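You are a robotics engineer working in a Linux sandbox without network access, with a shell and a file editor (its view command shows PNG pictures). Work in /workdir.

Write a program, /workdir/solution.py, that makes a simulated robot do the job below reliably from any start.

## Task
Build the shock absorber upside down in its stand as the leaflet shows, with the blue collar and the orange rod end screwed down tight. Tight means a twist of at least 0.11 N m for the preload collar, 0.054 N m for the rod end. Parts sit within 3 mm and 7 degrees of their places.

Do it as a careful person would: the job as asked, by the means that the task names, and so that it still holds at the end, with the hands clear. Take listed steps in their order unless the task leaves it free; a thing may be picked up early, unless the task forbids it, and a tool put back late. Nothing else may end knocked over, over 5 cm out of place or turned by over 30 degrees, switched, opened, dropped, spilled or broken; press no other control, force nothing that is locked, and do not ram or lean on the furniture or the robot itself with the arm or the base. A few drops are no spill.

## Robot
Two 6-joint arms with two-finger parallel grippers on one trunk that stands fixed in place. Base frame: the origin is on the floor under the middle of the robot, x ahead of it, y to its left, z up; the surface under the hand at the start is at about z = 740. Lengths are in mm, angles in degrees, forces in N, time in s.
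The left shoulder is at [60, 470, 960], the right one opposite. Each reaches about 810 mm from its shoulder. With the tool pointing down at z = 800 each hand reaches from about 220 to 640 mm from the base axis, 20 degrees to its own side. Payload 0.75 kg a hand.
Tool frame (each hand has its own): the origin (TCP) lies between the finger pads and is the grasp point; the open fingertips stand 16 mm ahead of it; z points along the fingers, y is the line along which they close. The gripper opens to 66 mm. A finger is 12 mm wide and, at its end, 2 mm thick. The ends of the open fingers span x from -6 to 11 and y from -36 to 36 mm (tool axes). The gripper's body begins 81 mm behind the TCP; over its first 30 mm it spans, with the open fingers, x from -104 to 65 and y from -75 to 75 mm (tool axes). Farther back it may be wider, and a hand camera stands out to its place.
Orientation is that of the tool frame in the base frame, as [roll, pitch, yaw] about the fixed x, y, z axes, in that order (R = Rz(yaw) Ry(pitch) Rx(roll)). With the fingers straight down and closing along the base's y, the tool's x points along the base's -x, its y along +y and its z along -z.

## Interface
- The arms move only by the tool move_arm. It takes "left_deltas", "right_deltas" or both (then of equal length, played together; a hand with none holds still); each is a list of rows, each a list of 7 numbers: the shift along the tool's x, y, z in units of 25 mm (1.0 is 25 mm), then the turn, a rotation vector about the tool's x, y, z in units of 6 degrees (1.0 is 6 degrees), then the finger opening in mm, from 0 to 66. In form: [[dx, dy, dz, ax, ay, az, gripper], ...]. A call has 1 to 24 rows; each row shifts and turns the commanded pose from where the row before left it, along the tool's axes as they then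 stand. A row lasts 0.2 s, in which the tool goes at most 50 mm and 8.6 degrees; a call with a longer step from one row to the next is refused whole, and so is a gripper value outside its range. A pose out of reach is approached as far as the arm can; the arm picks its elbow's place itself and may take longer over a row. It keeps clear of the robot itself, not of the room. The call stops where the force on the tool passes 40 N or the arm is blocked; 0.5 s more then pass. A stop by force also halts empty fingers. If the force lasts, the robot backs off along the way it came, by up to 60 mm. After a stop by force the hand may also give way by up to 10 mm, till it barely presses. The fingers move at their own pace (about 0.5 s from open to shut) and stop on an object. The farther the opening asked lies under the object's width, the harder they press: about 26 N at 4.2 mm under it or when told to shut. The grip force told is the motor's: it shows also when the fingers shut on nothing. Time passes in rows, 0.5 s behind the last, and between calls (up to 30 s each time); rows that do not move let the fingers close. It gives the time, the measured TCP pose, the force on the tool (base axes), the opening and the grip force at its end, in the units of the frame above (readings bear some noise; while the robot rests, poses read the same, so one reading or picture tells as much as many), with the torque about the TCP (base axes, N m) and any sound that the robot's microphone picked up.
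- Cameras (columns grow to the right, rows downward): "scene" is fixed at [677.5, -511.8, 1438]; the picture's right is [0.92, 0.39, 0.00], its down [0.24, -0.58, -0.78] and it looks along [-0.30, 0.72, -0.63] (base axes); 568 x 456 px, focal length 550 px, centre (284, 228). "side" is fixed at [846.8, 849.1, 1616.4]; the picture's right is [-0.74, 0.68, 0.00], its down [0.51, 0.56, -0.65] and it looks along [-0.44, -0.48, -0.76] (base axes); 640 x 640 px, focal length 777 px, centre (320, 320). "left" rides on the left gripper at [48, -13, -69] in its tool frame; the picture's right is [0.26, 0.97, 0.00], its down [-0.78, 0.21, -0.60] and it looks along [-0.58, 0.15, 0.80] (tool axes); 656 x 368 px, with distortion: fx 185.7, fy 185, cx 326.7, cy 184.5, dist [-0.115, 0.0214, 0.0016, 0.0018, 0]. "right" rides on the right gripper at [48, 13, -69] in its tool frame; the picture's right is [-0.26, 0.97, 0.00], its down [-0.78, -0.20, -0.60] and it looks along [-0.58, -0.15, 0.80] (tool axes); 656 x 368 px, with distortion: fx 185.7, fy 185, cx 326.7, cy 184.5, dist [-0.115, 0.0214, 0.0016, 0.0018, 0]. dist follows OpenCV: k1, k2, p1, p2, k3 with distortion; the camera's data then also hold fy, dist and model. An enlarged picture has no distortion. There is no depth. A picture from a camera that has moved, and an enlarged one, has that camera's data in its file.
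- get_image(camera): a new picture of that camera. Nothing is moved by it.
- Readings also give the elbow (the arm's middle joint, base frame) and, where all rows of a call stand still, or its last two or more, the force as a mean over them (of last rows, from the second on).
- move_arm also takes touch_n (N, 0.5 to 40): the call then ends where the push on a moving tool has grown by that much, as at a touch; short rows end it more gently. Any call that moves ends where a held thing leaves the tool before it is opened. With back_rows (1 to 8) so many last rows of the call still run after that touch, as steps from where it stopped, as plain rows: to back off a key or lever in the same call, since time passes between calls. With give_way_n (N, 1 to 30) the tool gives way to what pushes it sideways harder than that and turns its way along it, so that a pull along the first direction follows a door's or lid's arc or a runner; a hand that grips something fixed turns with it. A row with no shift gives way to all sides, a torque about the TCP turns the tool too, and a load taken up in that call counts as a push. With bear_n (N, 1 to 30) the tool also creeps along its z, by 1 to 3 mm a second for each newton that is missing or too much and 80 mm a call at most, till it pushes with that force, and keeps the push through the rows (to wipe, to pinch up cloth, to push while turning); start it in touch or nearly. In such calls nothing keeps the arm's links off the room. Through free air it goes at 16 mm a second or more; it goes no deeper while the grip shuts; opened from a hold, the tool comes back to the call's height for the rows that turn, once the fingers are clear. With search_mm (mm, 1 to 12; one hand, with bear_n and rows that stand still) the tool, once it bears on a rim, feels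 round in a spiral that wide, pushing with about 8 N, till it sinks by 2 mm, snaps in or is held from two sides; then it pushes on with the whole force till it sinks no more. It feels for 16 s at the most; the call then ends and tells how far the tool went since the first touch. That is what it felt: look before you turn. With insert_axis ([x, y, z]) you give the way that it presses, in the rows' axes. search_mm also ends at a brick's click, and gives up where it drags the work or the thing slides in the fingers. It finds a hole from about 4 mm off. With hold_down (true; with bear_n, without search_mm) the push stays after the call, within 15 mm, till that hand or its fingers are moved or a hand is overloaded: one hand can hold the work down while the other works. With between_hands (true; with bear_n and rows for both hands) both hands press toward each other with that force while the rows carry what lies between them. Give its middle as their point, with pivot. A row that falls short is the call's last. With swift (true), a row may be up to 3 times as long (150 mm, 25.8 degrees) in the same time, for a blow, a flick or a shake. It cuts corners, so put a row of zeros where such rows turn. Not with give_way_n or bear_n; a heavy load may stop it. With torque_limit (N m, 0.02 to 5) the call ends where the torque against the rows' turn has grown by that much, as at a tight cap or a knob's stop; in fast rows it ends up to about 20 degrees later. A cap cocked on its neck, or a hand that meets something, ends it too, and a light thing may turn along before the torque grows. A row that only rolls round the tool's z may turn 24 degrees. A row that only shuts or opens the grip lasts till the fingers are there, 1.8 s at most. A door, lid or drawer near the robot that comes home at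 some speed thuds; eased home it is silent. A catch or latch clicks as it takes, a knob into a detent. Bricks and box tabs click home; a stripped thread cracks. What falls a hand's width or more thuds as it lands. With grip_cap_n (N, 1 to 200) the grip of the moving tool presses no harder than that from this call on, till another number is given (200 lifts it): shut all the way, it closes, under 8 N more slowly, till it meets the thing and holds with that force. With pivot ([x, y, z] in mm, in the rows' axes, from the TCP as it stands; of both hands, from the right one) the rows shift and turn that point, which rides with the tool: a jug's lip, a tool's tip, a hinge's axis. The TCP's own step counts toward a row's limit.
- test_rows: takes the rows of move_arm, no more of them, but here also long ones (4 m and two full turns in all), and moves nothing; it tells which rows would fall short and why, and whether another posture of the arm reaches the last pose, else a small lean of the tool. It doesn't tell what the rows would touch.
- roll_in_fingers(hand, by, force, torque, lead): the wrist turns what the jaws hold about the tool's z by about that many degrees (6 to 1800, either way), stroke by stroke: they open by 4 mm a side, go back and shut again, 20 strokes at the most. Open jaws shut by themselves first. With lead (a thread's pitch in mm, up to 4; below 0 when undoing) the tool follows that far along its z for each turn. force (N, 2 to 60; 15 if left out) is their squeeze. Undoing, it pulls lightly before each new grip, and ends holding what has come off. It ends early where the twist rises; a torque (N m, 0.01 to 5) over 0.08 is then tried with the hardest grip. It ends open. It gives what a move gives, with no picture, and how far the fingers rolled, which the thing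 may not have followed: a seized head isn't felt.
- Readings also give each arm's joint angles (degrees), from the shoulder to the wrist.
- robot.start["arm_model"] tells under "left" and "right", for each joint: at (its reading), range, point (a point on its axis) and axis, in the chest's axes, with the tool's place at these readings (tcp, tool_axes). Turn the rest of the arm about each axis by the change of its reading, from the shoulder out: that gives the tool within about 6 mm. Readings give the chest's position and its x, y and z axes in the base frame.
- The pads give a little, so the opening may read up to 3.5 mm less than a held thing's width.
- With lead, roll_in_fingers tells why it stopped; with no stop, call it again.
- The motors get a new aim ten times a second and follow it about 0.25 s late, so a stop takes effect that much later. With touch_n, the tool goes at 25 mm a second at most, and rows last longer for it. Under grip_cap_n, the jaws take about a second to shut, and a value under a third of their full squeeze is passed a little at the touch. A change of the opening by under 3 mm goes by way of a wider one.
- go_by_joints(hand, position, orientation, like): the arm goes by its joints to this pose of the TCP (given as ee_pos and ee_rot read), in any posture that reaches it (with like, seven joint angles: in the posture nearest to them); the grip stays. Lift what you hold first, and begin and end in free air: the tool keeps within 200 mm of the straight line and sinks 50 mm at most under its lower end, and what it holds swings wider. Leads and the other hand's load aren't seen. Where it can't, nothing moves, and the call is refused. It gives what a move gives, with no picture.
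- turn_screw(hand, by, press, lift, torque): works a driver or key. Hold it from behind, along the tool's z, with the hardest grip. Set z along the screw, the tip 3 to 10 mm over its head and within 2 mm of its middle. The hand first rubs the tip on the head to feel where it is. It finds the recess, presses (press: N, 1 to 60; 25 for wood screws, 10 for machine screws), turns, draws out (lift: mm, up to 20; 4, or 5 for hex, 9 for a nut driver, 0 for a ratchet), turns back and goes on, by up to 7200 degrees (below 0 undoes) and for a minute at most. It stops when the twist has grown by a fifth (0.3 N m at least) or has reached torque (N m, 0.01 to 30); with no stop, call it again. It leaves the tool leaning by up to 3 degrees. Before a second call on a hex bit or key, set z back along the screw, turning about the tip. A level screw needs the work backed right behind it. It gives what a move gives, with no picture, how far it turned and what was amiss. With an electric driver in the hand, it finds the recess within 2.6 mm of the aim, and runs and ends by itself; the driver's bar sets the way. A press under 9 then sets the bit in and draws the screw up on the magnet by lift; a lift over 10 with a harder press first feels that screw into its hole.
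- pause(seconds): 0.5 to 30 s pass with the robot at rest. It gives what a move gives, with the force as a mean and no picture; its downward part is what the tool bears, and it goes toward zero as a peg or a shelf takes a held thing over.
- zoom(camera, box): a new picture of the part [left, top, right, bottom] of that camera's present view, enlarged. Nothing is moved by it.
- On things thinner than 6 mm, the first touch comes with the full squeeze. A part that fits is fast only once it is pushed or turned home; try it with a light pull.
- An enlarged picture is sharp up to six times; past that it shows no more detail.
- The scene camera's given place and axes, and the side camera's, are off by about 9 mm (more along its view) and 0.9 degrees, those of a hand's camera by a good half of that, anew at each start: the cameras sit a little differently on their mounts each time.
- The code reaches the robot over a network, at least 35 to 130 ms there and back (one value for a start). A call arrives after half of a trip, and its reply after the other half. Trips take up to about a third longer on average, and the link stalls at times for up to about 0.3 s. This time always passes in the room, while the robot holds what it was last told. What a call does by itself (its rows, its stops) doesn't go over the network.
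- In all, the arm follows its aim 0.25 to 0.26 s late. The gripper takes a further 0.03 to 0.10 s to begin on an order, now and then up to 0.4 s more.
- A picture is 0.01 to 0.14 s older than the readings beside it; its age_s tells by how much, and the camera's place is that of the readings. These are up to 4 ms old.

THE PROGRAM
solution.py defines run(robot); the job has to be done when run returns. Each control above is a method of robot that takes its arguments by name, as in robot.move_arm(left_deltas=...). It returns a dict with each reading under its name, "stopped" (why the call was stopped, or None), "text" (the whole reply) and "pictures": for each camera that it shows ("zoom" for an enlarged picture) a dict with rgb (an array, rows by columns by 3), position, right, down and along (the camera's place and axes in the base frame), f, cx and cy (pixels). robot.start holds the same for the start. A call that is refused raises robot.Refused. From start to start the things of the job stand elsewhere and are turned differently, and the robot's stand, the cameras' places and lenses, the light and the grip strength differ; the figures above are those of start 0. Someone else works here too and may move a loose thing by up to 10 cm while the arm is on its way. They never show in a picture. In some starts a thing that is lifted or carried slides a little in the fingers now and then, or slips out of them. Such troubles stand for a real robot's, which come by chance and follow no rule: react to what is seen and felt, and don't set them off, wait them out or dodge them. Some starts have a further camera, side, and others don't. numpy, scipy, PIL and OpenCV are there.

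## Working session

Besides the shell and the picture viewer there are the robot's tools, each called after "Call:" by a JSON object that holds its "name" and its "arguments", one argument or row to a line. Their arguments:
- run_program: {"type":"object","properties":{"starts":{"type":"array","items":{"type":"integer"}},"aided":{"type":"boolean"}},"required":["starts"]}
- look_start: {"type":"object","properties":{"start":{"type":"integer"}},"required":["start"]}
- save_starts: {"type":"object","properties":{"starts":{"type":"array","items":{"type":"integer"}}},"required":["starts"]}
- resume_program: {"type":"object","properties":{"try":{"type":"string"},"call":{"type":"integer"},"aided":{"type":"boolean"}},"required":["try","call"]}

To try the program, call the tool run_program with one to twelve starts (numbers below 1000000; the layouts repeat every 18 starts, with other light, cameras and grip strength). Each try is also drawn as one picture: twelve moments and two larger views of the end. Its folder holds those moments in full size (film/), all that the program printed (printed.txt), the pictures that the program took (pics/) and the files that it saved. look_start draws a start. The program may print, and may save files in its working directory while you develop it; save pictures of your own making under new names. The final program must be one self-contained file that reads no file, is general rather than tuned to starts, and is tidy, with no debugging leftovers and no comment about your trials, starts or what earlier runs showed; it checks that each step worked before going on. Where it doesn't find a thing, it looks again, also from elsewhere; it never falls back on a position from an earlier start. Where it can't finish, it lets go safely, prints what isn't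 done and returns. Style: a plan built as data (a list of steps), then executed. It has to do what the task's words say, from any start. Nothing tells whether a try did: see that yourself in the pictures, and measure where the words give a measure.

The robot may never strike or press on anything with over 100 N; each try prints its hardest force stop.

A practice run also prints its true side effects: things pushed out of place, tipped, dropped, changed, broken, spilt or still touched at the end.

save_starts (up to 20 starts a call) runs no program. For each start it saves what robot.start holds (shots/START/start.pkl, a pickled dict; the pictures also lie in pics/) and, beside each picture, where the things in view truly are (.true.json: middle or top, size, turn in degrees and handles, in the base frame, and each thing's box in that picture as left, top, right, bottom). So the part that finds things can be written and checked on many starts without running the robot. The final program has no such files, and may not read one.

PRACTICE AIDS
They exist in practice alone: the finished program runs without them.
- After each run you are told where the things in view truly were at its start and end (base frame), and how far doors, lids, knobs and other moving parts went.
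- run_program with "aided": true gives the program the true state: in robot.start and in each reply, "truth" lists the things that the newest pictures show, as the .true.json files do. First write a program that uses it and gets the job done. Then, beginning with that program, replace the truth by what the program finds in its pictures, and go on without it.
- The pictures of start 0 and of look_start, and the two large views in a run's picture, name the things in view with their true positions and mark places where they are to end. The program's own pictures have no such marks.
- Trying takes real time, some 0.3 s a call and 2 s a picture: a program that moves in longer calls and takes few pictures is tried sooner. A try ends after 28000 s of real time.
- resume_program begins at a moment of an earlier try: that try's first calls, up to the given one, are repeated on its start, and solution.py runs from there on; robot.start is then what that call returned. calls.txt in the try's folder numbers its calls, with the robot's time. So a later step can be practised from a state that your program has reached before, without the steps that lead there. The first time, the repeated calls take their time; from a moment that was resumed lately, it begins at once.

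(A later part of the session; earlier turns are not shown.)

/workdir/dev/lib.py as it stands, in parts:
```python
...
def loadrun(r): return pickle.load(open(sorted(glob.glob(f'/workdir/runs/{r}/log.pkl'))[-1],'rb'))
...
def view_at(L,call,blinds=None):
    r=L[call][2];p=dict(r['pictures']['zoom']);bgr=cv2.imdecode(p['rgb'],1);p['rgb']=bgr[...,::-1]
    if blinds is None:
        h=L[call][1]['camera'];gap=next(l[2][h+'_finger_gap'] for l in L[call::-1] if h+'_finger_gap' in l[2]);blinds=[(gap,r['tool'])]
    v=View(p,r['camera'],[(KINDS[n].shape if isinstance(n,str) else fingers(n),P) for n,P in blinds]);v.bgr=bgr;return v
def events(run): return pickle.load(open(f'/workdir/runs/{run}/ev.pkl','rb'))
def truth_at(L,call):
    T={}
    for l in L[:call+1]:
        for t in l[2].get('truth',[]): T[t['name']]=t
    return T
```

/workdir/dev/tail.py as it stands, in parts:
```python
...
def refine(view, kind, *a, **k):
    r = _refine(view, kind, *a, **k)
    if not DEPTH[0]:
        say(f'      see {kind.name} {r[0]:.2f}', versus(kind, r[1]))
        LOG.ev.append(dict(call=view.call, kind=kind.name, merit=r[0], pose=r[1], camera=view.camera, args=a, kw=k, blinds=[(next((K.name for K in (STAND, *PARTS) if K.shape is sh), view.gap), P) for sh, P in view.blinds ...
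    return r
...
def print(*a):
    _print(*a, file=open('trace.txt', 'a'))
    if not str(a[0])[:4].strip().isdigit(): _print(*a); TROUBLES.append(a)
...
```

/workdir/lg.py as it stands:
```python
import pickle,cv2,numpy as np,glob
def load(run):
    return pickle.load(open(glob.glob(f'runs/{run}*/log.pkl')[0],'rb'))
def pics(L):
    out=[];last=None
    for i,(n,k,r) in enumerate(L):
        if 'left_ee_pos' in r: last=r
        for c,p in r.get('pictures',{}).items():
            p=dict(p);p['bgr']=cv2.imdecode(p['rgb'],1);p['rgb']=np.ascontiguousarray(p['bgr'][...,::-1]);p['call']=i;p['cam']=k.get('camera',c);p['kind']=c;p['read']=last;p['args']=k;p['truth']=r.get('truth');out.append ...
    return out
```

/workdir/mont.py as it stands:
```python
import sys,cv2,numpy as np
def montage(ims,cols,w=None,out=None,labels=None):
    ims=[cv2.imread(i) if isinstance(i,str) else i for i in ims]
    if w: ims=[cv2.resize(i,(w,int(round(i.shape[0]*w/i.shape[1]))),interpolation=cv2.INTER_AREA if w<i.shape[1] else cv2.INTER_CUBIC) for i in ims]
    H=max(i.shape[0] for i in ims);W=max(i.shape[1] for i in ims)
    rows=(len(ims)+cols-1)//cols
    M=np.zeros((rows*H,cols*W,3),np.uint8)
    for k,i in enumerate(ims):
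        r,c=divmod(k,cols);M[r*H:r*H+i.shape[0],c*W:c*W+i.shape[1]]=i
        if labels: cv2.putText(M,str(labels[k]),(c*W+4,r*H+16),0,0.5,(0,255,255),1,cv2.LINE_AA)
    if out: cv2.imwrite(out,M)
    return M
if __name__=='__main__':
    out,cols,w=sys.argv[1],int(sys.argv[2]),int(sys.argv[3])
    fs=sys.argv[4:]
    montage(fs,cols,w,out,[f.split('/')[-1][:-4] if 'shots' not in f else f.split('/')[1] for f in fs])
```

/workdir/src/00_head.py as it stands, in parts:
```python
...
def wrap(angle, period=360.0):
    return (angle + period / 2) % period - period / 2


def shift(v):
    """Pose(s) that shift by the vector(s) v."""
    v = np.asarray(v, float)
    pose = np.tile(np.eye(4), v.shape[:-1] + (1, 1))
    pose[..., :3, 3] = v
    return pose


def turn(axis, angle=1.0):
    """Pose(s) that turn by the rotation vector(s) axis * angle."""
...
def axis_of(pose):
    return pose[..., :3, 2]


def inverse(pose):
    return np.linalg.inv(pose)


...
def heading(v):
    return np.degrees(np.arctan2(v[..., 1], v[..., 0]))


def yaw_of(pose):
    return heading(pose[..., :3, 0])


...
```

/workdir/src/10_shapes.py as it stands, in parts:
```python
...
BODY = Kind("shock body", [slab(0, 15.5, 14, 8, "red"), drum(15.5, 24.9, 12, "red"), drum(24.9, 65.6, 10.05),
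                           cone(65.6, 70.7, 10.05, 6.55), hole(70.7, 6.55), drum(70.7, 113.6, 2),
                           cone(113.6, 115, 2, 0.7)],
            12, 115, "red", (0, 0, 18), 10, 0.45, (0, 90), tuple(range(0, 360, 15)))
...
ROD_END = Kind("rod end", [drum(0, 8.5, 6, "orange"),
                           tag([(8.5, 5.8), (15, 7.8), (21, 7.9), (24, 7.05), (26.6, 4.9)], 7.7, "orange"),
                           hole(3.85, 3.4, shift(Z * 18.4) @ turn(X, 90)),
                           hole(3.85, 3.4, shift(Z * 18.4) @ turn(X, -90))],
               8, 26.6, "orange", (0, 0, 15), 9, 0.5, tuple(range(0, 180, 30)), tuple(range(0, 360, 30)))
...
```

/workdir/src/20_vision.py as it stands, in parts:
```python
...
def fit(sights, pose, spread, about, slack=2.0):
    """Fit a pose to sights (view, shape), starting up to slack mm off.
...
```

View /workdir/v/a.jpg

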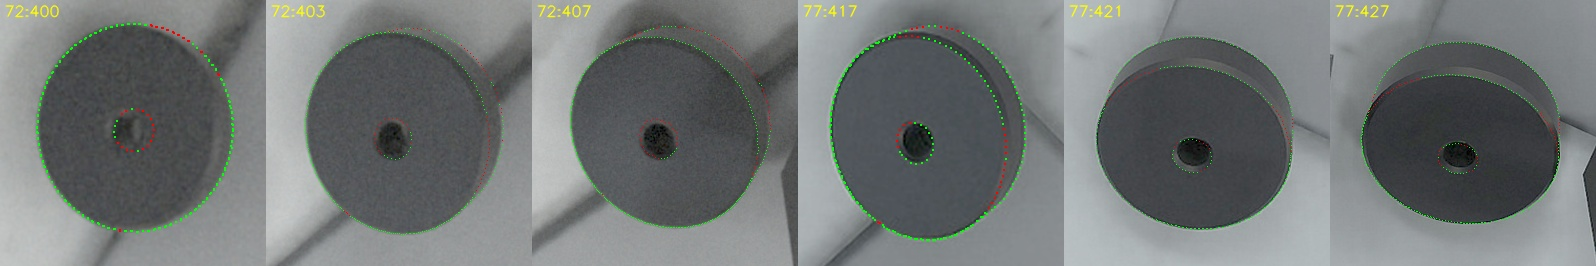

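```bash
cd /workdir/dev; export OMP_NUM_THREADS=1 OPENBLAS_NUM_THREADS=1; cat > c5.py <<'E'
from lib import *
# rod end: 1-DOF fits, also from a wrong start; body: yaw of the tab
for d in sorted(glob.glob(f'/workdir/runs/025_start*')):
    run=d.split('/')[-1];L=loadrun(run);E=events(run);out=[];seen=set();lp=None;lastc=0
    for e in [e for e in E if e['kind']=='rod end' and 'axes' in e['kw']][:6]:
        c=e['call'];v=view_at(L,c,e['blinds']);T=L[c][2]['tool']
        if e['blinds'][0][0]>10: continue
        plumb=T@turn(Y,heading(-T[2,[2,0]]))
        new=lp is None or any(n=='move_arm' and list(k.values())[0][-1][6]>0 and list(k)[0][0]==L[c][1]['camera'][0] for n,k,r in L[lastc:c]);lastc=c
        if new:
            g=e['args'][0][0];s,p=refine(v,ROD_END,[g],np.array([2,.05,0,0,0,0]),1.5,axes=plumb);lp=inverse(T)@p;out.append(f"| dx{(lp-inverse(T)@g)[0,3]:.1f} {s:.2f}")
        else:
            r=[]
            for off in (0,-3,-7):
                s,p=refine(v,ROD_END,[T@shift(Z*off)@lp],np.array([0,.05,2,0,0,0]),1.5,np.outer(range(-3,10),axis_of(plumb)),plumb);r.append(f"{(inverse(T)@p-lp)[2,3]:.1f}")
            out.append(','.join(r)+f'({s:.2f})')
    o2=[]
    for e in [e for e in E if e['kind']=='shock body' and 'axes' in e['kw'] and e['merit']>.6][:3]:
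        v=view_at(L,e['call'],e['blinds']);P=e['pose'];p=fit([(v,BODY.shape)],P,np.array([0,0,0,0,0,5]),P,1.5);ty=truth_at(L,e['call'])['shock body']['yaw']
        o2.append(f"{wrap(yaw_of(P)-ty,180):.0f}>{wrap(yaw_of(p)-ty,180):.0f}")
    print(run[-2:],'tab',*o2,*out)
E
python c5.py
```

```text
72 tab -0>-2 -1>-2 -1>-1 | dx-0.3 0.57 0.0,-0.7,-1.6(0.41) | dx0.7 0.45 0.0,0.0,0.1(0.43) -0.0,0.1,0.2(0.35)
73 tab -0>-2 -0>-0 0>2
74 tab -0>-0 1>0 -0>0 | dx0.6 0.66 2.2,2.1,2.1(0.66) | dx0.2 0.76 0.0,0.1,0.2(0.77) 0.1,-0.0,-0.1(0.67) 0.2,0.1,-0.0(0.73)
75 tab -5>-2 -5>-3 -4>-6 | dx0.1 0.57 -0.7,-0.8,-0.8(0.79) -0.8,-1.0,-0.8(0.71)
76 tab 0>4 1>6 1>-3 | dx2.5 0.86 0.1,-1.0,-2.3(0.53) | dx-0.2 0.69 0.0,-0.1,-0.1(0.71) 0.1,-0.0,-0.1(0.71) -0.0,-0.1,-0.2(0.60)
77 tab 0>-0 1>1 0>3 | dx0.0 0.73 -0.2,-0.2,-0.2(0.62) -0.3,-0.1,0.2(0.68)
80 tab -8>-5 -9>-8 -9>-6 | dx-0.6 0.87 -0.2,-0.2,-0.2(0.82) | dx1.3 0.49 -1.0,-1.2,-1.4(0.60) -0.8,-0.8,-0.8(0.61) -1.1,-1.1,-1.1(0.52)
81 tab 0>2 -1>-3 -0>-1 | dx0.3 0.87 -0.2,-1.1,-2.2(0.61) | dx0.2 0.40 -0.2,2.0,-1.7(0.10) 0.9,2.8,-1.2(0.14) 0.9,2.9,-1.4(0.16)
83 tab -2>-2 -2>-2 | dx-0.9 0.72 -0.2,-0.3,-0.2(0.68) | dx0.0 0.61 -0.0,-0.1,-0.2(0.58) 0.0,-0.2,-0.6(0.58) 0.0,-0.4,-0.9(0.48)
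85 tab -1>-1 -0>2 -1>-1 | dx0.3 0.41 -0.0,-0.1,-0.2(0.39) | dx0.4 0.80 -0.1,-0.1,-0.1(0.87) | dx-0.2 0.76 -0.0,-0.0,0.1(0.80)
86 tab 1>0 0>1 0>1 | dx0.1 0.35 -0.0,-0.0,-0.0(0.35) -0.1,-0.0,-0.0(0.38)
89 tab -0>2 4>-0 5>4
```

```bash
cd /workdir; wc -l src/*.py; cat src/00_head.py src/10_shapes.py
```

```text
  111 src/00_head.py
  212 src/10_shapes.py
  270 src/20_vision.py
   56 src/30_kin.py
  212 src/40_arm.py
  295 src/50_bench.py
  512 src/60_job.py
 1668 total
"""Build a shock absorber upside down in its stand.

Things are found by their colours in the hand cameras and measured by fitting
their outlines. The same fits calibrate each camera (against its own fingers)
and each arm (against the stand and the holder). One arm builds; the other
fetches what lies out of its reach. The job itself is the list PLAN at the end.

Lengths are in mm, angles in degrees, poses are 4 x 4 matrices.
"""
from copy import copy
from dataclasses import dataclass, replace
from itertools import product

import cv2
import numpy as np
from scipy.ndimage import maximum_filter
from scipy.optimize import least_squares
from scipy.spatial.transform import Rotation

TABLE = 740.0
X, Y, Z = np.eye(3)


class Trouble(Exception):
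    """A step did not work out; it may be tried again."""


# ---------------------------------------------------------------- geometry

def unit(v):
    return v / (np.linalg.norm(v, axis=-1, keepdims=True) + 1e-12)


def norm(v):
    return np.linalg.norm(v, axis=-1)


def wrap(angle, period=360.0):
    return (angle + period / 2) % period - period / 2


def shift(v):
    """Pose(s) that shift by the vector(s) v."""
    v = np.asarray(v, float)
    pose = np.tile(np.eye(4), v.shape[:-1] + (1, 1))
    pose[..., :3, 3] = v
    return pose


def turn(axis, angle=1.0):
    """Pose(s) that turn by the rotation vector(s) axis * angle."""
    vector = np.asarray(angle, float)[..., None] * axis
    pose = shift(np.zeros(vector.shape))
    matrix = Rotation.from_rotvec(vector.reshape(-1, 3), degrees=True).as_matrix()
    pose[..., :3, :3] = matrix.reshape(vector.shape + (3,))
    return pose


def rotation_vector(pose):
    return Rotation.from_matrix(pose[..., :3, :3]).as_rotvec(degrees=True)


def origin(pose):
    return pose[..., :3, 3]


def axis_of(pose):
    return pose[..., :3, 2]


def inverse(pose):
    return np.linalg.inv(pose)


def carry(pose, points):
    """Points given in the frame(s) pose, in the outer frame."""
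    points = np.asarray(points, float)
    if points.ndim == 1:
        return pose[..., :3, :3] @ points + origin(pose)
    return points @ np.swapaxes(pose[..., :3, :3], -1, -2) + origin(pose)[..., None, :]


def turned_about(pose, point, vector):
    return shift(point) @ turn(vector) @ shift(-point) @ pose


def angle_between(a, b):
    return np.degrees(np.arccos(np.clip((unit(a) * unit(b)).sum(-1), -1, 1)))


def swing(a, b):
    """The rotation vector that takes direction a to direction b."""
    return unit(np.cross(a, b)) * angle_between(a, b)


def heading(v):
    return np.degrees(np.arctan2(v[..., 1], v[..., 0]))


def yaw_of(pose):
    return heading(pose[..., :3, 0])


def between(a, b, fractions):
    """Poses on the straight way from pose a to pose b."""
    fractions = np.asarray(fractions, float)
    poses = turn(rotation_vector(b @ inverse(a)), fractions) @ a
    poses[:, :3, 3] = origin(a) + np.outer(fractions, origin(b) - origin(a))
    return poses


# ------------------------------------------------------------------ shapes

class Piece:
    """A convex solid spanned between two rings of corners, in one colour.

    A piece without thickness is a mark on another one, such as a hole's mouth.
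    """

    def __init__(self, lower, upper, colour=None):
        self.colour = colour
        self.corners = np.vstack([lower, upper])
        self.flat = np.allclose(lower, upper)
        self.middle = self.corners.mean(0)
        self.span = norm(self.corners - self.middle).max() + 1
        n = len(lower)
        this, following = np.arange(n), (np.arange(n) + 1) % n
        top = unit(np.cross(upper - upper.mean(0), upper[following] - upper.mean(0)).sum(0))
        sides = unit(np.cross(lower[following] - lower, top if self.flat else upper - lower))
        self.normals = np.vstack([sides, -top, top])
        self.offsets = (self.normals * np.vstack([lower, lower[0], upper[0]])).sum(1)
        self.edges = np.vstack([np.c_[this, following], np.c_[this, following] + n,
                                np.c_[this, this + n]])
        self.faces = np.vstack([np.c_[this, np.full(n, n)], np.c_[this, np.full(n, n + 1)],
                                np.c_[this, (this - 1) % n]])

    def outline(self, eye):
        """The ends of the edges that bound the piece as seen from eye."""
        front = self.normals @ eye > self.offsets
        if self.flat:
            seen = (self.faces[:, 1] == len(front) - 1) & front[-1]
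        else:
            seen = front[self.faces[:, 0]] != front[self.faces[:, 1]]
        return self.corners[self.edges[seen]]

    def hides(self, points, eye, margin=0.0):
        """Which points lie behind the piece, grown by margin, as seen from eye."""
        if self.flat:
            return np.zeros(len(points), bool)
        room = self.offsets + margin - points @ self.normals.T
        rate = unit(eye - points) @ self.normals.T + 1e-12
        enter = np.where(rate < 0, room / rate, 0.0).max(1)
        leave = np.where(rate > 0, room / rate, np.inf).min(1)
        return np.minimum(leave, norm(eye - points)) > np.maximum(enter, 0) + 0.05


def circle(radius, z):
    a = np.linspace(0, 2 * np.pi, 40, endpoint=False)
    return np.c_[radius * np.cos(a), radius * np.sin(a), np.full(len(a), z)]


def rectangle(length, width, z, radius=0.0):
    arc = np.linspace(0, np.pi / 2, 6 if radius else 1)
    return np.array([[sx * (length / 2 - radius) + radius * np.cos(a + k * np.pi / 2),
                      sy * (width / 2 - radius) + radius * np.sin(a + k * np.pi / 2), z]
                     for k, (sx, sy) in enumerate([(1, 1), (-1, 1), (-1, -1), (1, -1)])
                     for a in arc])


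def cone(z0, z1, r0, r1, colour=None, at=np.eye(4)):
    return Piece(carry(at, circle(r0, z0)), carry(at, circle(r1, z1)), colour)


def drum(z0, z1, radius, colour=None, at=np.eye(4)):
    return cone(z0, z1, radius, radius, colour, at)


def hole(z, radius, at=np.eye(4)):
    return drum(z, z, radius, None, at)


def slab(z0, z1, length, width, colour=None, radius=0.0, at=np.eye(4)):
    return Piece(carry(at, rectangle(length, width, z0, radius)),
                 carry(at, rectangle(length, width, z1, radius)), colour)


def tag(profile, thickness, colour):
    """A flat piece standing in the x-z plane; profile lists (z, half width) from below."""
    z, half = np.transpose(profile)
    ring = np.c_[np.r_[half, -half[::-1]], np.zeros(2 * len(z)), np.r_[z, z[::-1]]]
    return Piece(ring + Y * thickness / 2, ring - Y * thickness / 2, colour)


# A finger's cross-sections: z, middle x, half width, inner and outer face beyond half the opening.
FINGER = np.array([[-45.0, -1.56, 21.82, 5.75, 28.22], [15.81, 3.23, 4.99, -0.05, 1.66]])


def fingers(gap):
    """The two fingers, in the tool's frame."""
    rings = [rectangle(2 * half, outer - inner, z) + [x, (gap + inner + outer) / 2, 0]
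             for z, x, half, inner, outer in FINGER]
    return [Piece(*rings, "dark"), Piece(*(ring[::-1] * [1, -1, 1] for ring in rings), "dark")]


def gripper(gap):
    """The whole hand, in the tool's frame: fingers, their roots, rail, motor, camera and wrist."""
    roots = [slab(-75, -45, 66, 30, at=shift(Y * side * (gap / 2 + 20))) for side in (-1, 1)]
    return fingers(gap) + roots + [slab(-100, -75, 74, 154), slab(-138, -90, 76, 54, at=shift(X * -68)),
                                   slab(-100, -55, 36, 64, at=shift(X * 48)), slab(-225, -100, 70, 70)]


@dataclass(frozen=True, eq=False)
class Kind:
    """A thing of the job. Its origin is the middle of its foot, z is up when it is in its place."""

    name: str
    shape: list
    radius: float
    height: float
    colour: str                 # the patch by which it is spotted: colour, middle and radius
    patch: tuple
    patch_radius: float
    contrast: float = 0.9       # the likeness to expect of it
    yaws: tuple = (0,)          # the ways to try it standing
    lying: tuple = ()           # the ways to try it lying
    reversible: bool = False    # whether both ends are alike

    def corners(self):
        return np.vstack([piece.corners for piece in self.shape])

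    def middle(self, pose):
        return carry(pose, Z * self.height / 2)

    def may_lean(self):
        """Whether it is flat enough to rest aslant on an edge."""
        return self.height < self.radius < 20

    def attitudes(self, aslant=False):
        """The ways in which it may rest on the plane z = 0, with its middle over the origin."""
        poses = [turn(Z, yaw) for yaw in self.yaws] + [turn(Z, yaw) @ turn(X, 90) for yaw in self.lying]
        if aslant and self.may_lean():
            poses += [turn(Z, yaw) @ turn(X, 22) for yaw in range(0, 360, 45)] + [FLIP]
        return [shift(-np.r_[self.middle(pose)[:2], carry(pose, self.corners())[:, 2].min()]) @ pose
                for pose in poses]


FLIP, DOWN = turn(X, 180), turn(Y, 180)
PAGE = shift(Y * -94) @ turn(X, 62)

STAND = Kind("stand", [slab(1.5, 12.8, 96, 72, "dark", 8), slab(12.8, 12.8, 96, 72, None, 8),
                       slab(14, 30, 31, 25, "blue"), slab(30, 30, 31, 25)],
             57, 30, "blue", (0, 0, 22), 14, 0.45, tuple(range(0, 180, 10)))
HOLDER = Kind("holder", [slab(0, 6, 176, 116, "grey", 2), slab(6, 21, 25.7, 19.5, at=shift([-50, 32.2, 0])),
                         drum(6, 14.8, 9.5, at=shift([8.4, 32.2, 0])), drum(6, 12, 1.5, at=shift([56.4, -30, 0]))],
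              105, 21, "red", (-50, 32.2, 26), 10, 0.1, tuple(range(0, 360, 4)))
LEAFLET = Kind("leaflet", [slab(-3, 0, 420, 297, at=PAGE @ shift(Y * 154)),
                           slab(0.2, 0.2, 92.4, 70.6, "dark", 8, PAGE @ shift([99.8, 42.6, 0])),
                           slab(0.3, 0.3, 15.7, 8.7, "orange", 0, PAGE @ shift([99.8, 42.6, 0]))],
               230, 265, "orange", carry(PAGE, [99.8, 42.6, 0]), 7, 0.4, tuple(range(-150, -20, 10)))
BODY = Kind("shock body", [slab(0, 15.5, 14, 8, "red"), drum(15.5, 24.9, 12, "red"), drum(24.9, 65.6, 10.05),
                           cone(65.6, 70.7, 10.05, 6.55), hole(70.7, 6.55), drum(70.7, 113.6, 2),
                           cone(113.6, 115, 2, 0.7)],
            12, 115, "red", (0, 0, 18), 10, 0.45, (0, 90), tuple(range(0, 360, 15)))
COLLAR = Kind("preload collar", [drum(0.1, 8.9, 15.95, "blue"), hole(8.9, 10.4), hole(-0.1, 10.4, FLIP)],
              16, 9, "blue", (0, 0, 5), 18, 0.7, (0,), tuple(range(0, 180, 30)), True)
BUMP_STOP = Kind("bump stop", [drum(0.7, 9.8, 7, "cream"), hole(9.8, 7), hole(10, 2.3),
                               hole(-0.7, 7, FLIP), hole(-0.5, 2.3, FLIP)],
                 7, 10.5, "cream", (0, 0, 5), 7, 0.6, (0,), tuple(range(0, 180, 30)), True)
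SPRING = Kind("coil spring", [drum(0.85, 63.15, 12.8, "yellow"), hole(63.15, 11.2), hole(-0.85, 11.2, FLIP)],
              13, 64, "yellow", (0, 0, 34), 18, 0.55, (0,), tuple(range(0, 180, 15)), True)
SEAT = Kind("spring seat", [drum(0, 4, 9, "dark"), drum(4, 11.5, 14.25, "dark"), hole(11.5, 14.25), hole(11.8, 2.9),
                            hole(0, 9, FLIP), hole(0, 2.8, FLIP)],
            14.3, 12, "dark", (0, 0, 7), 14, 0.35, (0,), tuple(range(0, 360, 30)))
ROD_END = Kind("rod end", [drum(0, 8.5, 6, "orange"),
                           tag([(8.5, 5.8), (15, 7.8), (21, 7.9), (24, 7.05), (26.6, 4.9)], 7.7, "orange"),
                           hole(3.85, 3.4, shift(Z * 18.4) @ turn(X, 90)),
                           hole(3.85, 3.4, shift(Z * 18.4) @ turn(X, -90))],
               8, 26.6, "orange", (0, 0, 15), 9, 0.5, tuple(range(0, 180, 30)), tuple(range(0, 360, 30)))
PARTS = (BODY, COLLAR, BUMP_STOP, SPRING, SEAT, ROD_END)


@dataclass(frozen=True)
class Handling:
    """How a thing is gripped and where it goes."""

    widths: tuple               # across its x and y where it is gripped
    hold: float                 # height over its foot at which the pads take it
    level: float                # height of its foot over the bench when it is in its place
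    lean: float                 # how far the hand may lean while it puts the thing there
    rights: float = 0.0         # the tilt from which it safely rights itself when set down
    pad_x: float = 3.0          # where across the pads its axis goes
    thread: float = 0.0         # length of its thread
    pitch: float = 0.0
    twist: float = 0.0          # N m with which it is pulled tight, well over what the task asks
    press: float = 0.0          # N with which the stand is held down meanwhile

    def grips(self, lean, shallower=0.0):
        """The tool's poses in the thing's frame, from each side on which it can be gripped."""
        sides = np.arange(0, 360, 15 if self.widths[0] == self.widths[1] else 90)
        return shift(Z * self.hold) @ turn(Z, sides) @ turn(Y, lean) @ DOWN @ shift(-self.pad() - Z * shallower)

    def winding(self):
        """The angle by which it has to be screwed."""
        return 360 * self.thread / self.pitch

    def pad(self):
        return np.array([self.pad_x, 0, 12.0])

    def width(self, grip):
        return np.where(abs(grip[..., 0, 1]) > 0.7, *self.widths)


HANDLING = {
    STAND: Handling((31, 25), 23, 0, 20),
    BODY: Handling((20, 20), 50, 15, 60),
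    COLLAR: Handling((32, 32), 5.5, 40.8, 20, 30, pad_x=2.0, thread=3, pitch=1, twist=0.25, press=15),
    BUMP_STOP: Handling((14, 14), 6, 86.3, 20, 20),
    SPRING: Handling((26, 26), 48, 49.5, 20),
    SEAT: Handling((28.5, 28.5), 7, 109.3, 20, 30),
    ROD_END: Handling((16, 8), 15, 122.5, 0, 10, pad_x=0.5, thread=3, pitch=0.5, twist=0.14, press=7),
}
```

```bash
cd /workdir; cat src/20_vision.py
```

```text
# ------------------------------------------------------------------ vision

def ramp(value, low, high):
    return np.clip((value - low) / (high - low), 0, 1)


def sample(image, pixels):
    return cv2.remap(image, pixels.astype(np.float32), None, cv2.INTER_LINEAR, borderMode=cv2.BORDER_REPLICATE)


# Colours by log(red / green), log(green / blue) and lightness, all against the table's.
COLOURS = {
    "blue": lambda r, y, light: ramp(-r - y, 0.25, 0.55),
    "red": lambda r, y, light: ramp(r - abs(y), 0.2, 0.5),
    "orange": lambda r, y, light: ramp(r, 0.25, 0.45) * ramp(y, 0.15, 0.35),
    "yellow": lambda r, y, light: ramp(y - 2 * abs(r), 0.06, 0.2),
    "cream": lambda r, y, light: ramp(y, 0.02, 0.1) * ramp(y, 0.35, 0.22) * ramp(abs(r - 0.04), 0.16, 0.08),
    "bench": lambda r, y, light: ramp(light, 0.4, 0.55) * ramp(abs(r) + abs(y), 0.3, 0.2),
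    "dark": lambda r, y, light: ramp(-np.log(light), 0, 2) * ramp(abs(r + y), 0.6, 0.3),
    "grey": lambda r, y, light: ramp(-np.log(light), 0, 2) * ramp(abs(r + y), 0.6, 0.3) * ramp(light, 0.25, 0.4),
}


class View:
    """An enlarged picture, with its camera's pose and the blinds (shape, pose) that hide part of it."""

    def __init__(self, picture, camera, blinds=()):
        self.camera = camera
        self.blinds = list(blinds)
        self.focal = picture["f"]
        self.centre = np.array([picture["cx"], picture["cy"]]) - 0.5
        rgb = picture["rgb"].astype(np.float32) + 6
        self.size = np.array(rgb.shape[1::-1])
        soft = cv2.GaussianBlur(rgb, (0, 0), 1.2)
        white = self._white(soft[::4, ::4].reshape(-1, 3))
        self.plain = cv2.GaussianBlur(rgb, (0, 0), 0.8) / white
        self.tones = np.sqrt(self.plain)
        red, green, blue = np.moveaxis(np.log(soft / white), 2, 0)
        self._hues = red - green, green - blue, (soft / white).mean(2)
        self._colours = {}

    @staticmethod
    def _white(pixels):
        """The colour of the table, taken from the light and nearly grey pixels."""
        tint = pixels.max(1) / pixels.min(1)
        grey = pixels[tint <= max(1.3, np.percentile(tint, 20))]
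        light = grey.mean(1)
        level = np.percentile(light, 80)
        plain = grey[(light > 0.6 * level) & (grey.max(1) < 252)]
        cast = np.median(unit(plain if len(plain) > 50 else grey), 0)
        return (cast / cast.mean() * level).astype(np.float32)

    def behind(self, blinds):
        """The same view with further blinds."""
        view = copy(self)
        view.blinds = self.blinds + list(blinds)
        return view

    def colour(self, name):
        """How much each pixel has the named colour, from 0 to 1."""
        if name not in self._colours:
            image = COLOURS[name](*self._hues).astype(np.float32)
            if name == "yellow":  # close the gaps between the spring's coils
                width = int(self.focal / 60) * 2 + 1
                disc = cv2.getStructuringElement(cv2.MORPH_ELLIPSE, (width, width))
                image = cv2.morphologyEx(image, cv2.MORPH_CLOSE, disc)
            self._colours[name] = image
        return self._colours[name]

    def project(self, points):
        local = (points - origin(self.camera)) @ self.camera[:3, :3]
        return local[..., :2] / np.maximum(local[..., 2:], 1) * self.focal + self.centre

    def scale(self, point):
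        """Pixels per mm at a point."""
        return self.focal / max((point - origin(self.camera)) @ axis_of(self.camera), 30)

    def point(self, pixels, height):
        """The points at this height that the pixels show."""
        flat = (pixels - self.centre) / self.focal
        rays = flat @ self.camera[:3, :2].T + axis_of(self.camera)
        return origin(self.camera) + rays * (height - origin(self.camera)[2]) / np.minimum(rays[..., 2:], -1e-3)

    def patches(self, colour, radius, height):
        """The points at this height where a patch of a colour shows, the clearest first."""
        small = cv2.resize(self.colour(colour), None, fx=0.25, fy=0.25, interpolation=cv2.INTER_AREA)
        size = radius * self.scale(self.point(self.size / 2, height)) / 4
        peaks = cv2.GaussianBlur(small, (0, 0), 0.65 * size) - cv2.GaussianBlur(small, (0, 0), 1.4 * size)
        rows, columns = np.nonzero((peaks == maximum_filter(peaks, int(size) + 3)) & (peaks > 0.05))
        order = np.argsort(-peaks[rows, columns])
        points = self.point(np.c_[columns, rows][order] * 4 + 1.5, height)
        return points[self.shows(points)]

    def shows(self, points):
        pixels = self.project(points)
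        seen = ((pixels > 3) & (pixels < self.size - 4)).all(1)
        for shape, pose in self.blinds:
            back = inverse(pose)
            local, eye = carry(back, points), carry(back, origin(self.camera))
            rays = unit(local - eye)
            for piece in shape:
                near = seen & ((rays @ (piece.middle - eye)) ** 2 > norm(piece.middle - eye) ** 2 - piece.span ** 2)
                if near.any():
                    seen[near] = ~piece.hides(local[near], eye, 0.4)
        return seen

    def outline(self, shape, pose, spacing=3.0):
        """For each piece, samples of its visible outline: own points, pixels and outward normals."""
        eye = carry(inverse(pose), origin(self.camera))
        for piece in shape:
            ends = piece.outline(eye)
            if not len(ends):
                continue
            span = np.diff(self.project(carry(pose, ends)), axis=1)[:, 0]
            total = np.r_[0, np.cumsum(np.minimum(norm(span), 1000))]
            at = np.arange(spacing / 2, total[-1], spacing)
            k = np.searchsorted(total, at) - 1
            share = ((at - total[k]) / np.diff(total)[k])[:, None]
            points = ends[k, 0] * (1 - share) + ends[k, 1] * share
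            seen = self.shows(carry(pose, points))
            for other in shape:
                if other is not piece:
                    seen &= ~other.hides(points, eye)
            if seen.any():
                pixels = self.project(carry(pose, points[seen]))
                normals = unit(span[k[seen], ::-1]) * [1, -1]
                outward = ((pixels - self.project(carry(pose, piece.middle))) * normals).sum(1)
                yield piece, points[seen], pixels, normals * np.sign(outward)[:, None]

    def likeness(self, shape, pose, shifts, reach=2.0):
        """For each shift of a pose, how much more the shape's colours show inside its outline than outside."""
        total, count = np.zeros(len(shifts)), 6
        scale = self.scale(origin(pose))
        for piece, points, _, normals in self.outline(shape, pose, max(3.0, scale * reach / 2)):
            if piece.colour:
                pixels = self.project(carry(pose, points) + shifts[:, None])
                for step in np.array([-1.5, -1.0, -0.5, 0.5, 1.0, 1.5]) * reach * scale:
                    total -= np.sign(step) * sample(self.colour(piece.colour), pixels + step * normals).sum(1) / 3
                count += len(points)
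        return total / count

    def edges(self, shape, pose, window):
        """Seek the picture's edge across each sample of a shape's outline.

        Gives the samples in the shape's frame, and for each its normal in the
        picture, the edge's pixel, how clear that edge is, and its say in a
        vote, in which a small piece counts for more than its length.
        """
        steps = np.arange(-window - 2, window + 3)
        found = [(np.zeros((0, 3)), np.zeros((0, 2)), np.zeros((0, 2)), np.zeros(0), np.zeros(0))]
        for piece, points, pixels, normals in self.outline(shape, pose):
            lines = pixels[:, None] + steps[:, None] * normals[:, None]
            along = normals[:, None, ::-1] * [1, -1]

            def slope(image):
                profile = sum(sample(image, lines + side * along) for side in (-1, 0, 1))
                return (profile[:, :-2] - profile[:, 2:]) / 3

            contrast, clarity = norm(slope(self.plain)), norm(slope(self.tones))
            fading = slope(self.colour(piece.colour)) if piece.colour else np.zeros(clarity.shape)
            contrast, clarity = (np.hypot(each, 0.15 * np.maximum(fading, 0)) for each in (contrast, clarity))
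            appeal = (np.minimum(clarity, 0.15) + 0.1 * clarity) * (1 + np.clip(6 * fading, -0.7, 2))
            peak = (contrast[:, 1:-1] >= contrast[:, :-2]) & (contrast[:, 1:-1] >= contrast[:, 2:])
            best = np.argmax(peak * appeal[:, 1:-1] * np.exp(-0.5 * (steps[2:-2] / window) ** 2), 1)
            rows = np.arange(len(best))
            a, b, c = (contrast[rows, best + i] for i in range(3))
            offset = steps[best + 2] + 0.5 * np.clip((a - c) / (a - 2 * b + c - 1e-9), -1, 1)
            weights = peak[rows, best] * ramp(clarity[rows, best + 1], 0.02, 0.08)
            say = np.full(len(points), (len(points) + 10) ** -0.5)
            found.append((points, normals, pixels + offset[:, None] * normals, weights, say))
        return [np.concatenate(column) for column in zip(*found)]

    def misses(self, edges, pose):
        """By how many pixels the samples of a shape at pose miss their edges."""
        points, normals, pixels = edges[:3]
        return ((self.project(carry(pose, points)) - pixels) * normals).sum(1)

    def agreement(self, shape, pose):
        """The share of a shape's visible outline that the picture bears out."""
        tolerance = max(1.3, 0.35 * self.scale(origin(pose)))
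        edges = self.edges(shape, pose, int(round(2.5 * tolerance)))
        borne_out = ramp(abs(self.misses(edges, pose)), 1.6 * tolerance, 0.4 * tolerance) * ramp(edges[3], 0, 0.3)
        return borne_out @ edges[4] / (edges[4].sum() + 0.5)


def softened(misses, scale):
    """Residuals under a Cauchy loss."""
    return np.sign(misses) * np.sqrt(np.log1p((misses / scale) ** 2))


def fit(sights, pose, spread, about, slack=2.0):
    """Fit a pose to sights (view, shape), starting up to slack mm off.

    spread tells how far pose may be off, along and around the axes of the frame about.
    """
    rest = inverse(about) @ pose

    def moved(x):
        step = np.eye(4)
        step[:3, 3] = (x * spread)[:3]
        step[:3, :3] = cv2.Rodrigues(np.radians(x * spread)[3:])[0]
        return about @ step @ rest

    def residuals(x):
        now = moved(x)
        return np.concatenate([x] + [0.6 * edges[3] * softened(view.misses(edges, now), 0.2 * window)
                                     for view, edges, window in matches])

    x = np.zeros(6)
    for stage in np.linspace(1, 0, 6):
        matches = []
        for view, shape in sights:
            window = int(round(2.4 * max(1.5, slack * view.scale(origin(pose)) / 2.4) ** stage))
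            matches.append((view, view.edges(shape, moved(x), window), window))
        x = least_squares(residuals, x, method="lm", max_nfev=60).x
    return moved(x)


def grid(*ranges):
    return np.array(list(product(*ranges)), float)


def ranked(findings):
    """Pairs of a score and a pose, the best first."""
    return sorted(findings, key=lambda finding: -finding[0])


def on_bench(point):
    return 150 < point[0] < 680 and abs(point[1]) < 700


def merit(view, kind, pose):
    """From 0 to 1, how surely a picture shows a thing at this pose."""
    likeness = view.likeness(kind.shape, pose, np.zeros((1, 3)), 1.2)[0] / kind.contrast
    return view.agreement(kind.shape, pose) * ramp(likeness, 0.1, 0.85)


def spot(view, kind, allowed=on_bench):
    """The best (merit, pose) for a thing that rests on the bench, anywhere in a picture."""
    reach = np.clip(kind.radius / 5, 1.5, 3.0)
    shifts = grid(range(-4, 5), range(-4, 5), [0]) * reach
    guesses = []
    for patch in [p for p in view.patches(kind.colour, kind.patch_radius, TABLE + kind.patch[2]) if allowed(p)][:7]:
        tried = []
        for pose in kind.attitudes():
            middle = carry(pose, kind.patch)
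            pose = shift(view.point(view.project(patch), TABLE + 2 + middle[2]) - middle) @ pose
            likeness = view.likeness(kind.shape, pose, shifts, reach)
            tried.append((likeness.max() / kind.contrast, shift(shifts[likeness.argmax()]) @ pose))
        guesses += [(min(likeness, 1) - 0.05 * rank, pose) for rank, (likeness, pose) in enumerate(ranked(tried))]
    guesses = ranked(guesses)
    likely = [pose for likeness, pose in guesses[:6] if likeness > max(0.25, 0.55 * guesses[0][0])]
    tilt = 12 if kind.may_lean() else 3
    sure, pose = refine(view, kind, likely, np.array([8, 8, 4, tilt, tilt, 10]), 1.5 * reach)
    coloured = np.vstack([piece.corners for piece in kind.shape if piece.colour])
    return sure and sure * ramp(view.shows(carry(pose, coloured)).mean(), 0.2, 0.7), pose


def refine(view, kind, guesses, spread, slack=2.0, shifts=np.zeros((1, 3)), axes=np.eye(4)):
    """The best (merit, pose) to be had from these guesses, each first shifted to where its colours are."""
    found = [(0.0, None)]
    for pose in guesses:
        likeness = view.likeness(kind.shape, pose, shifts) / kind.contrast - 0.003 * norm(shifts)
        pose = shift(shifts[likeness.argmax()]) @ pose
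        about = shift(kind.middle(pose) - origin(axes)) @ axes
        pose = fit([(view, kind.shape)], pose, spread, about, slack)
        found.append((merit(view, kind, pose), pose))
    return ranked(found)[0]
```

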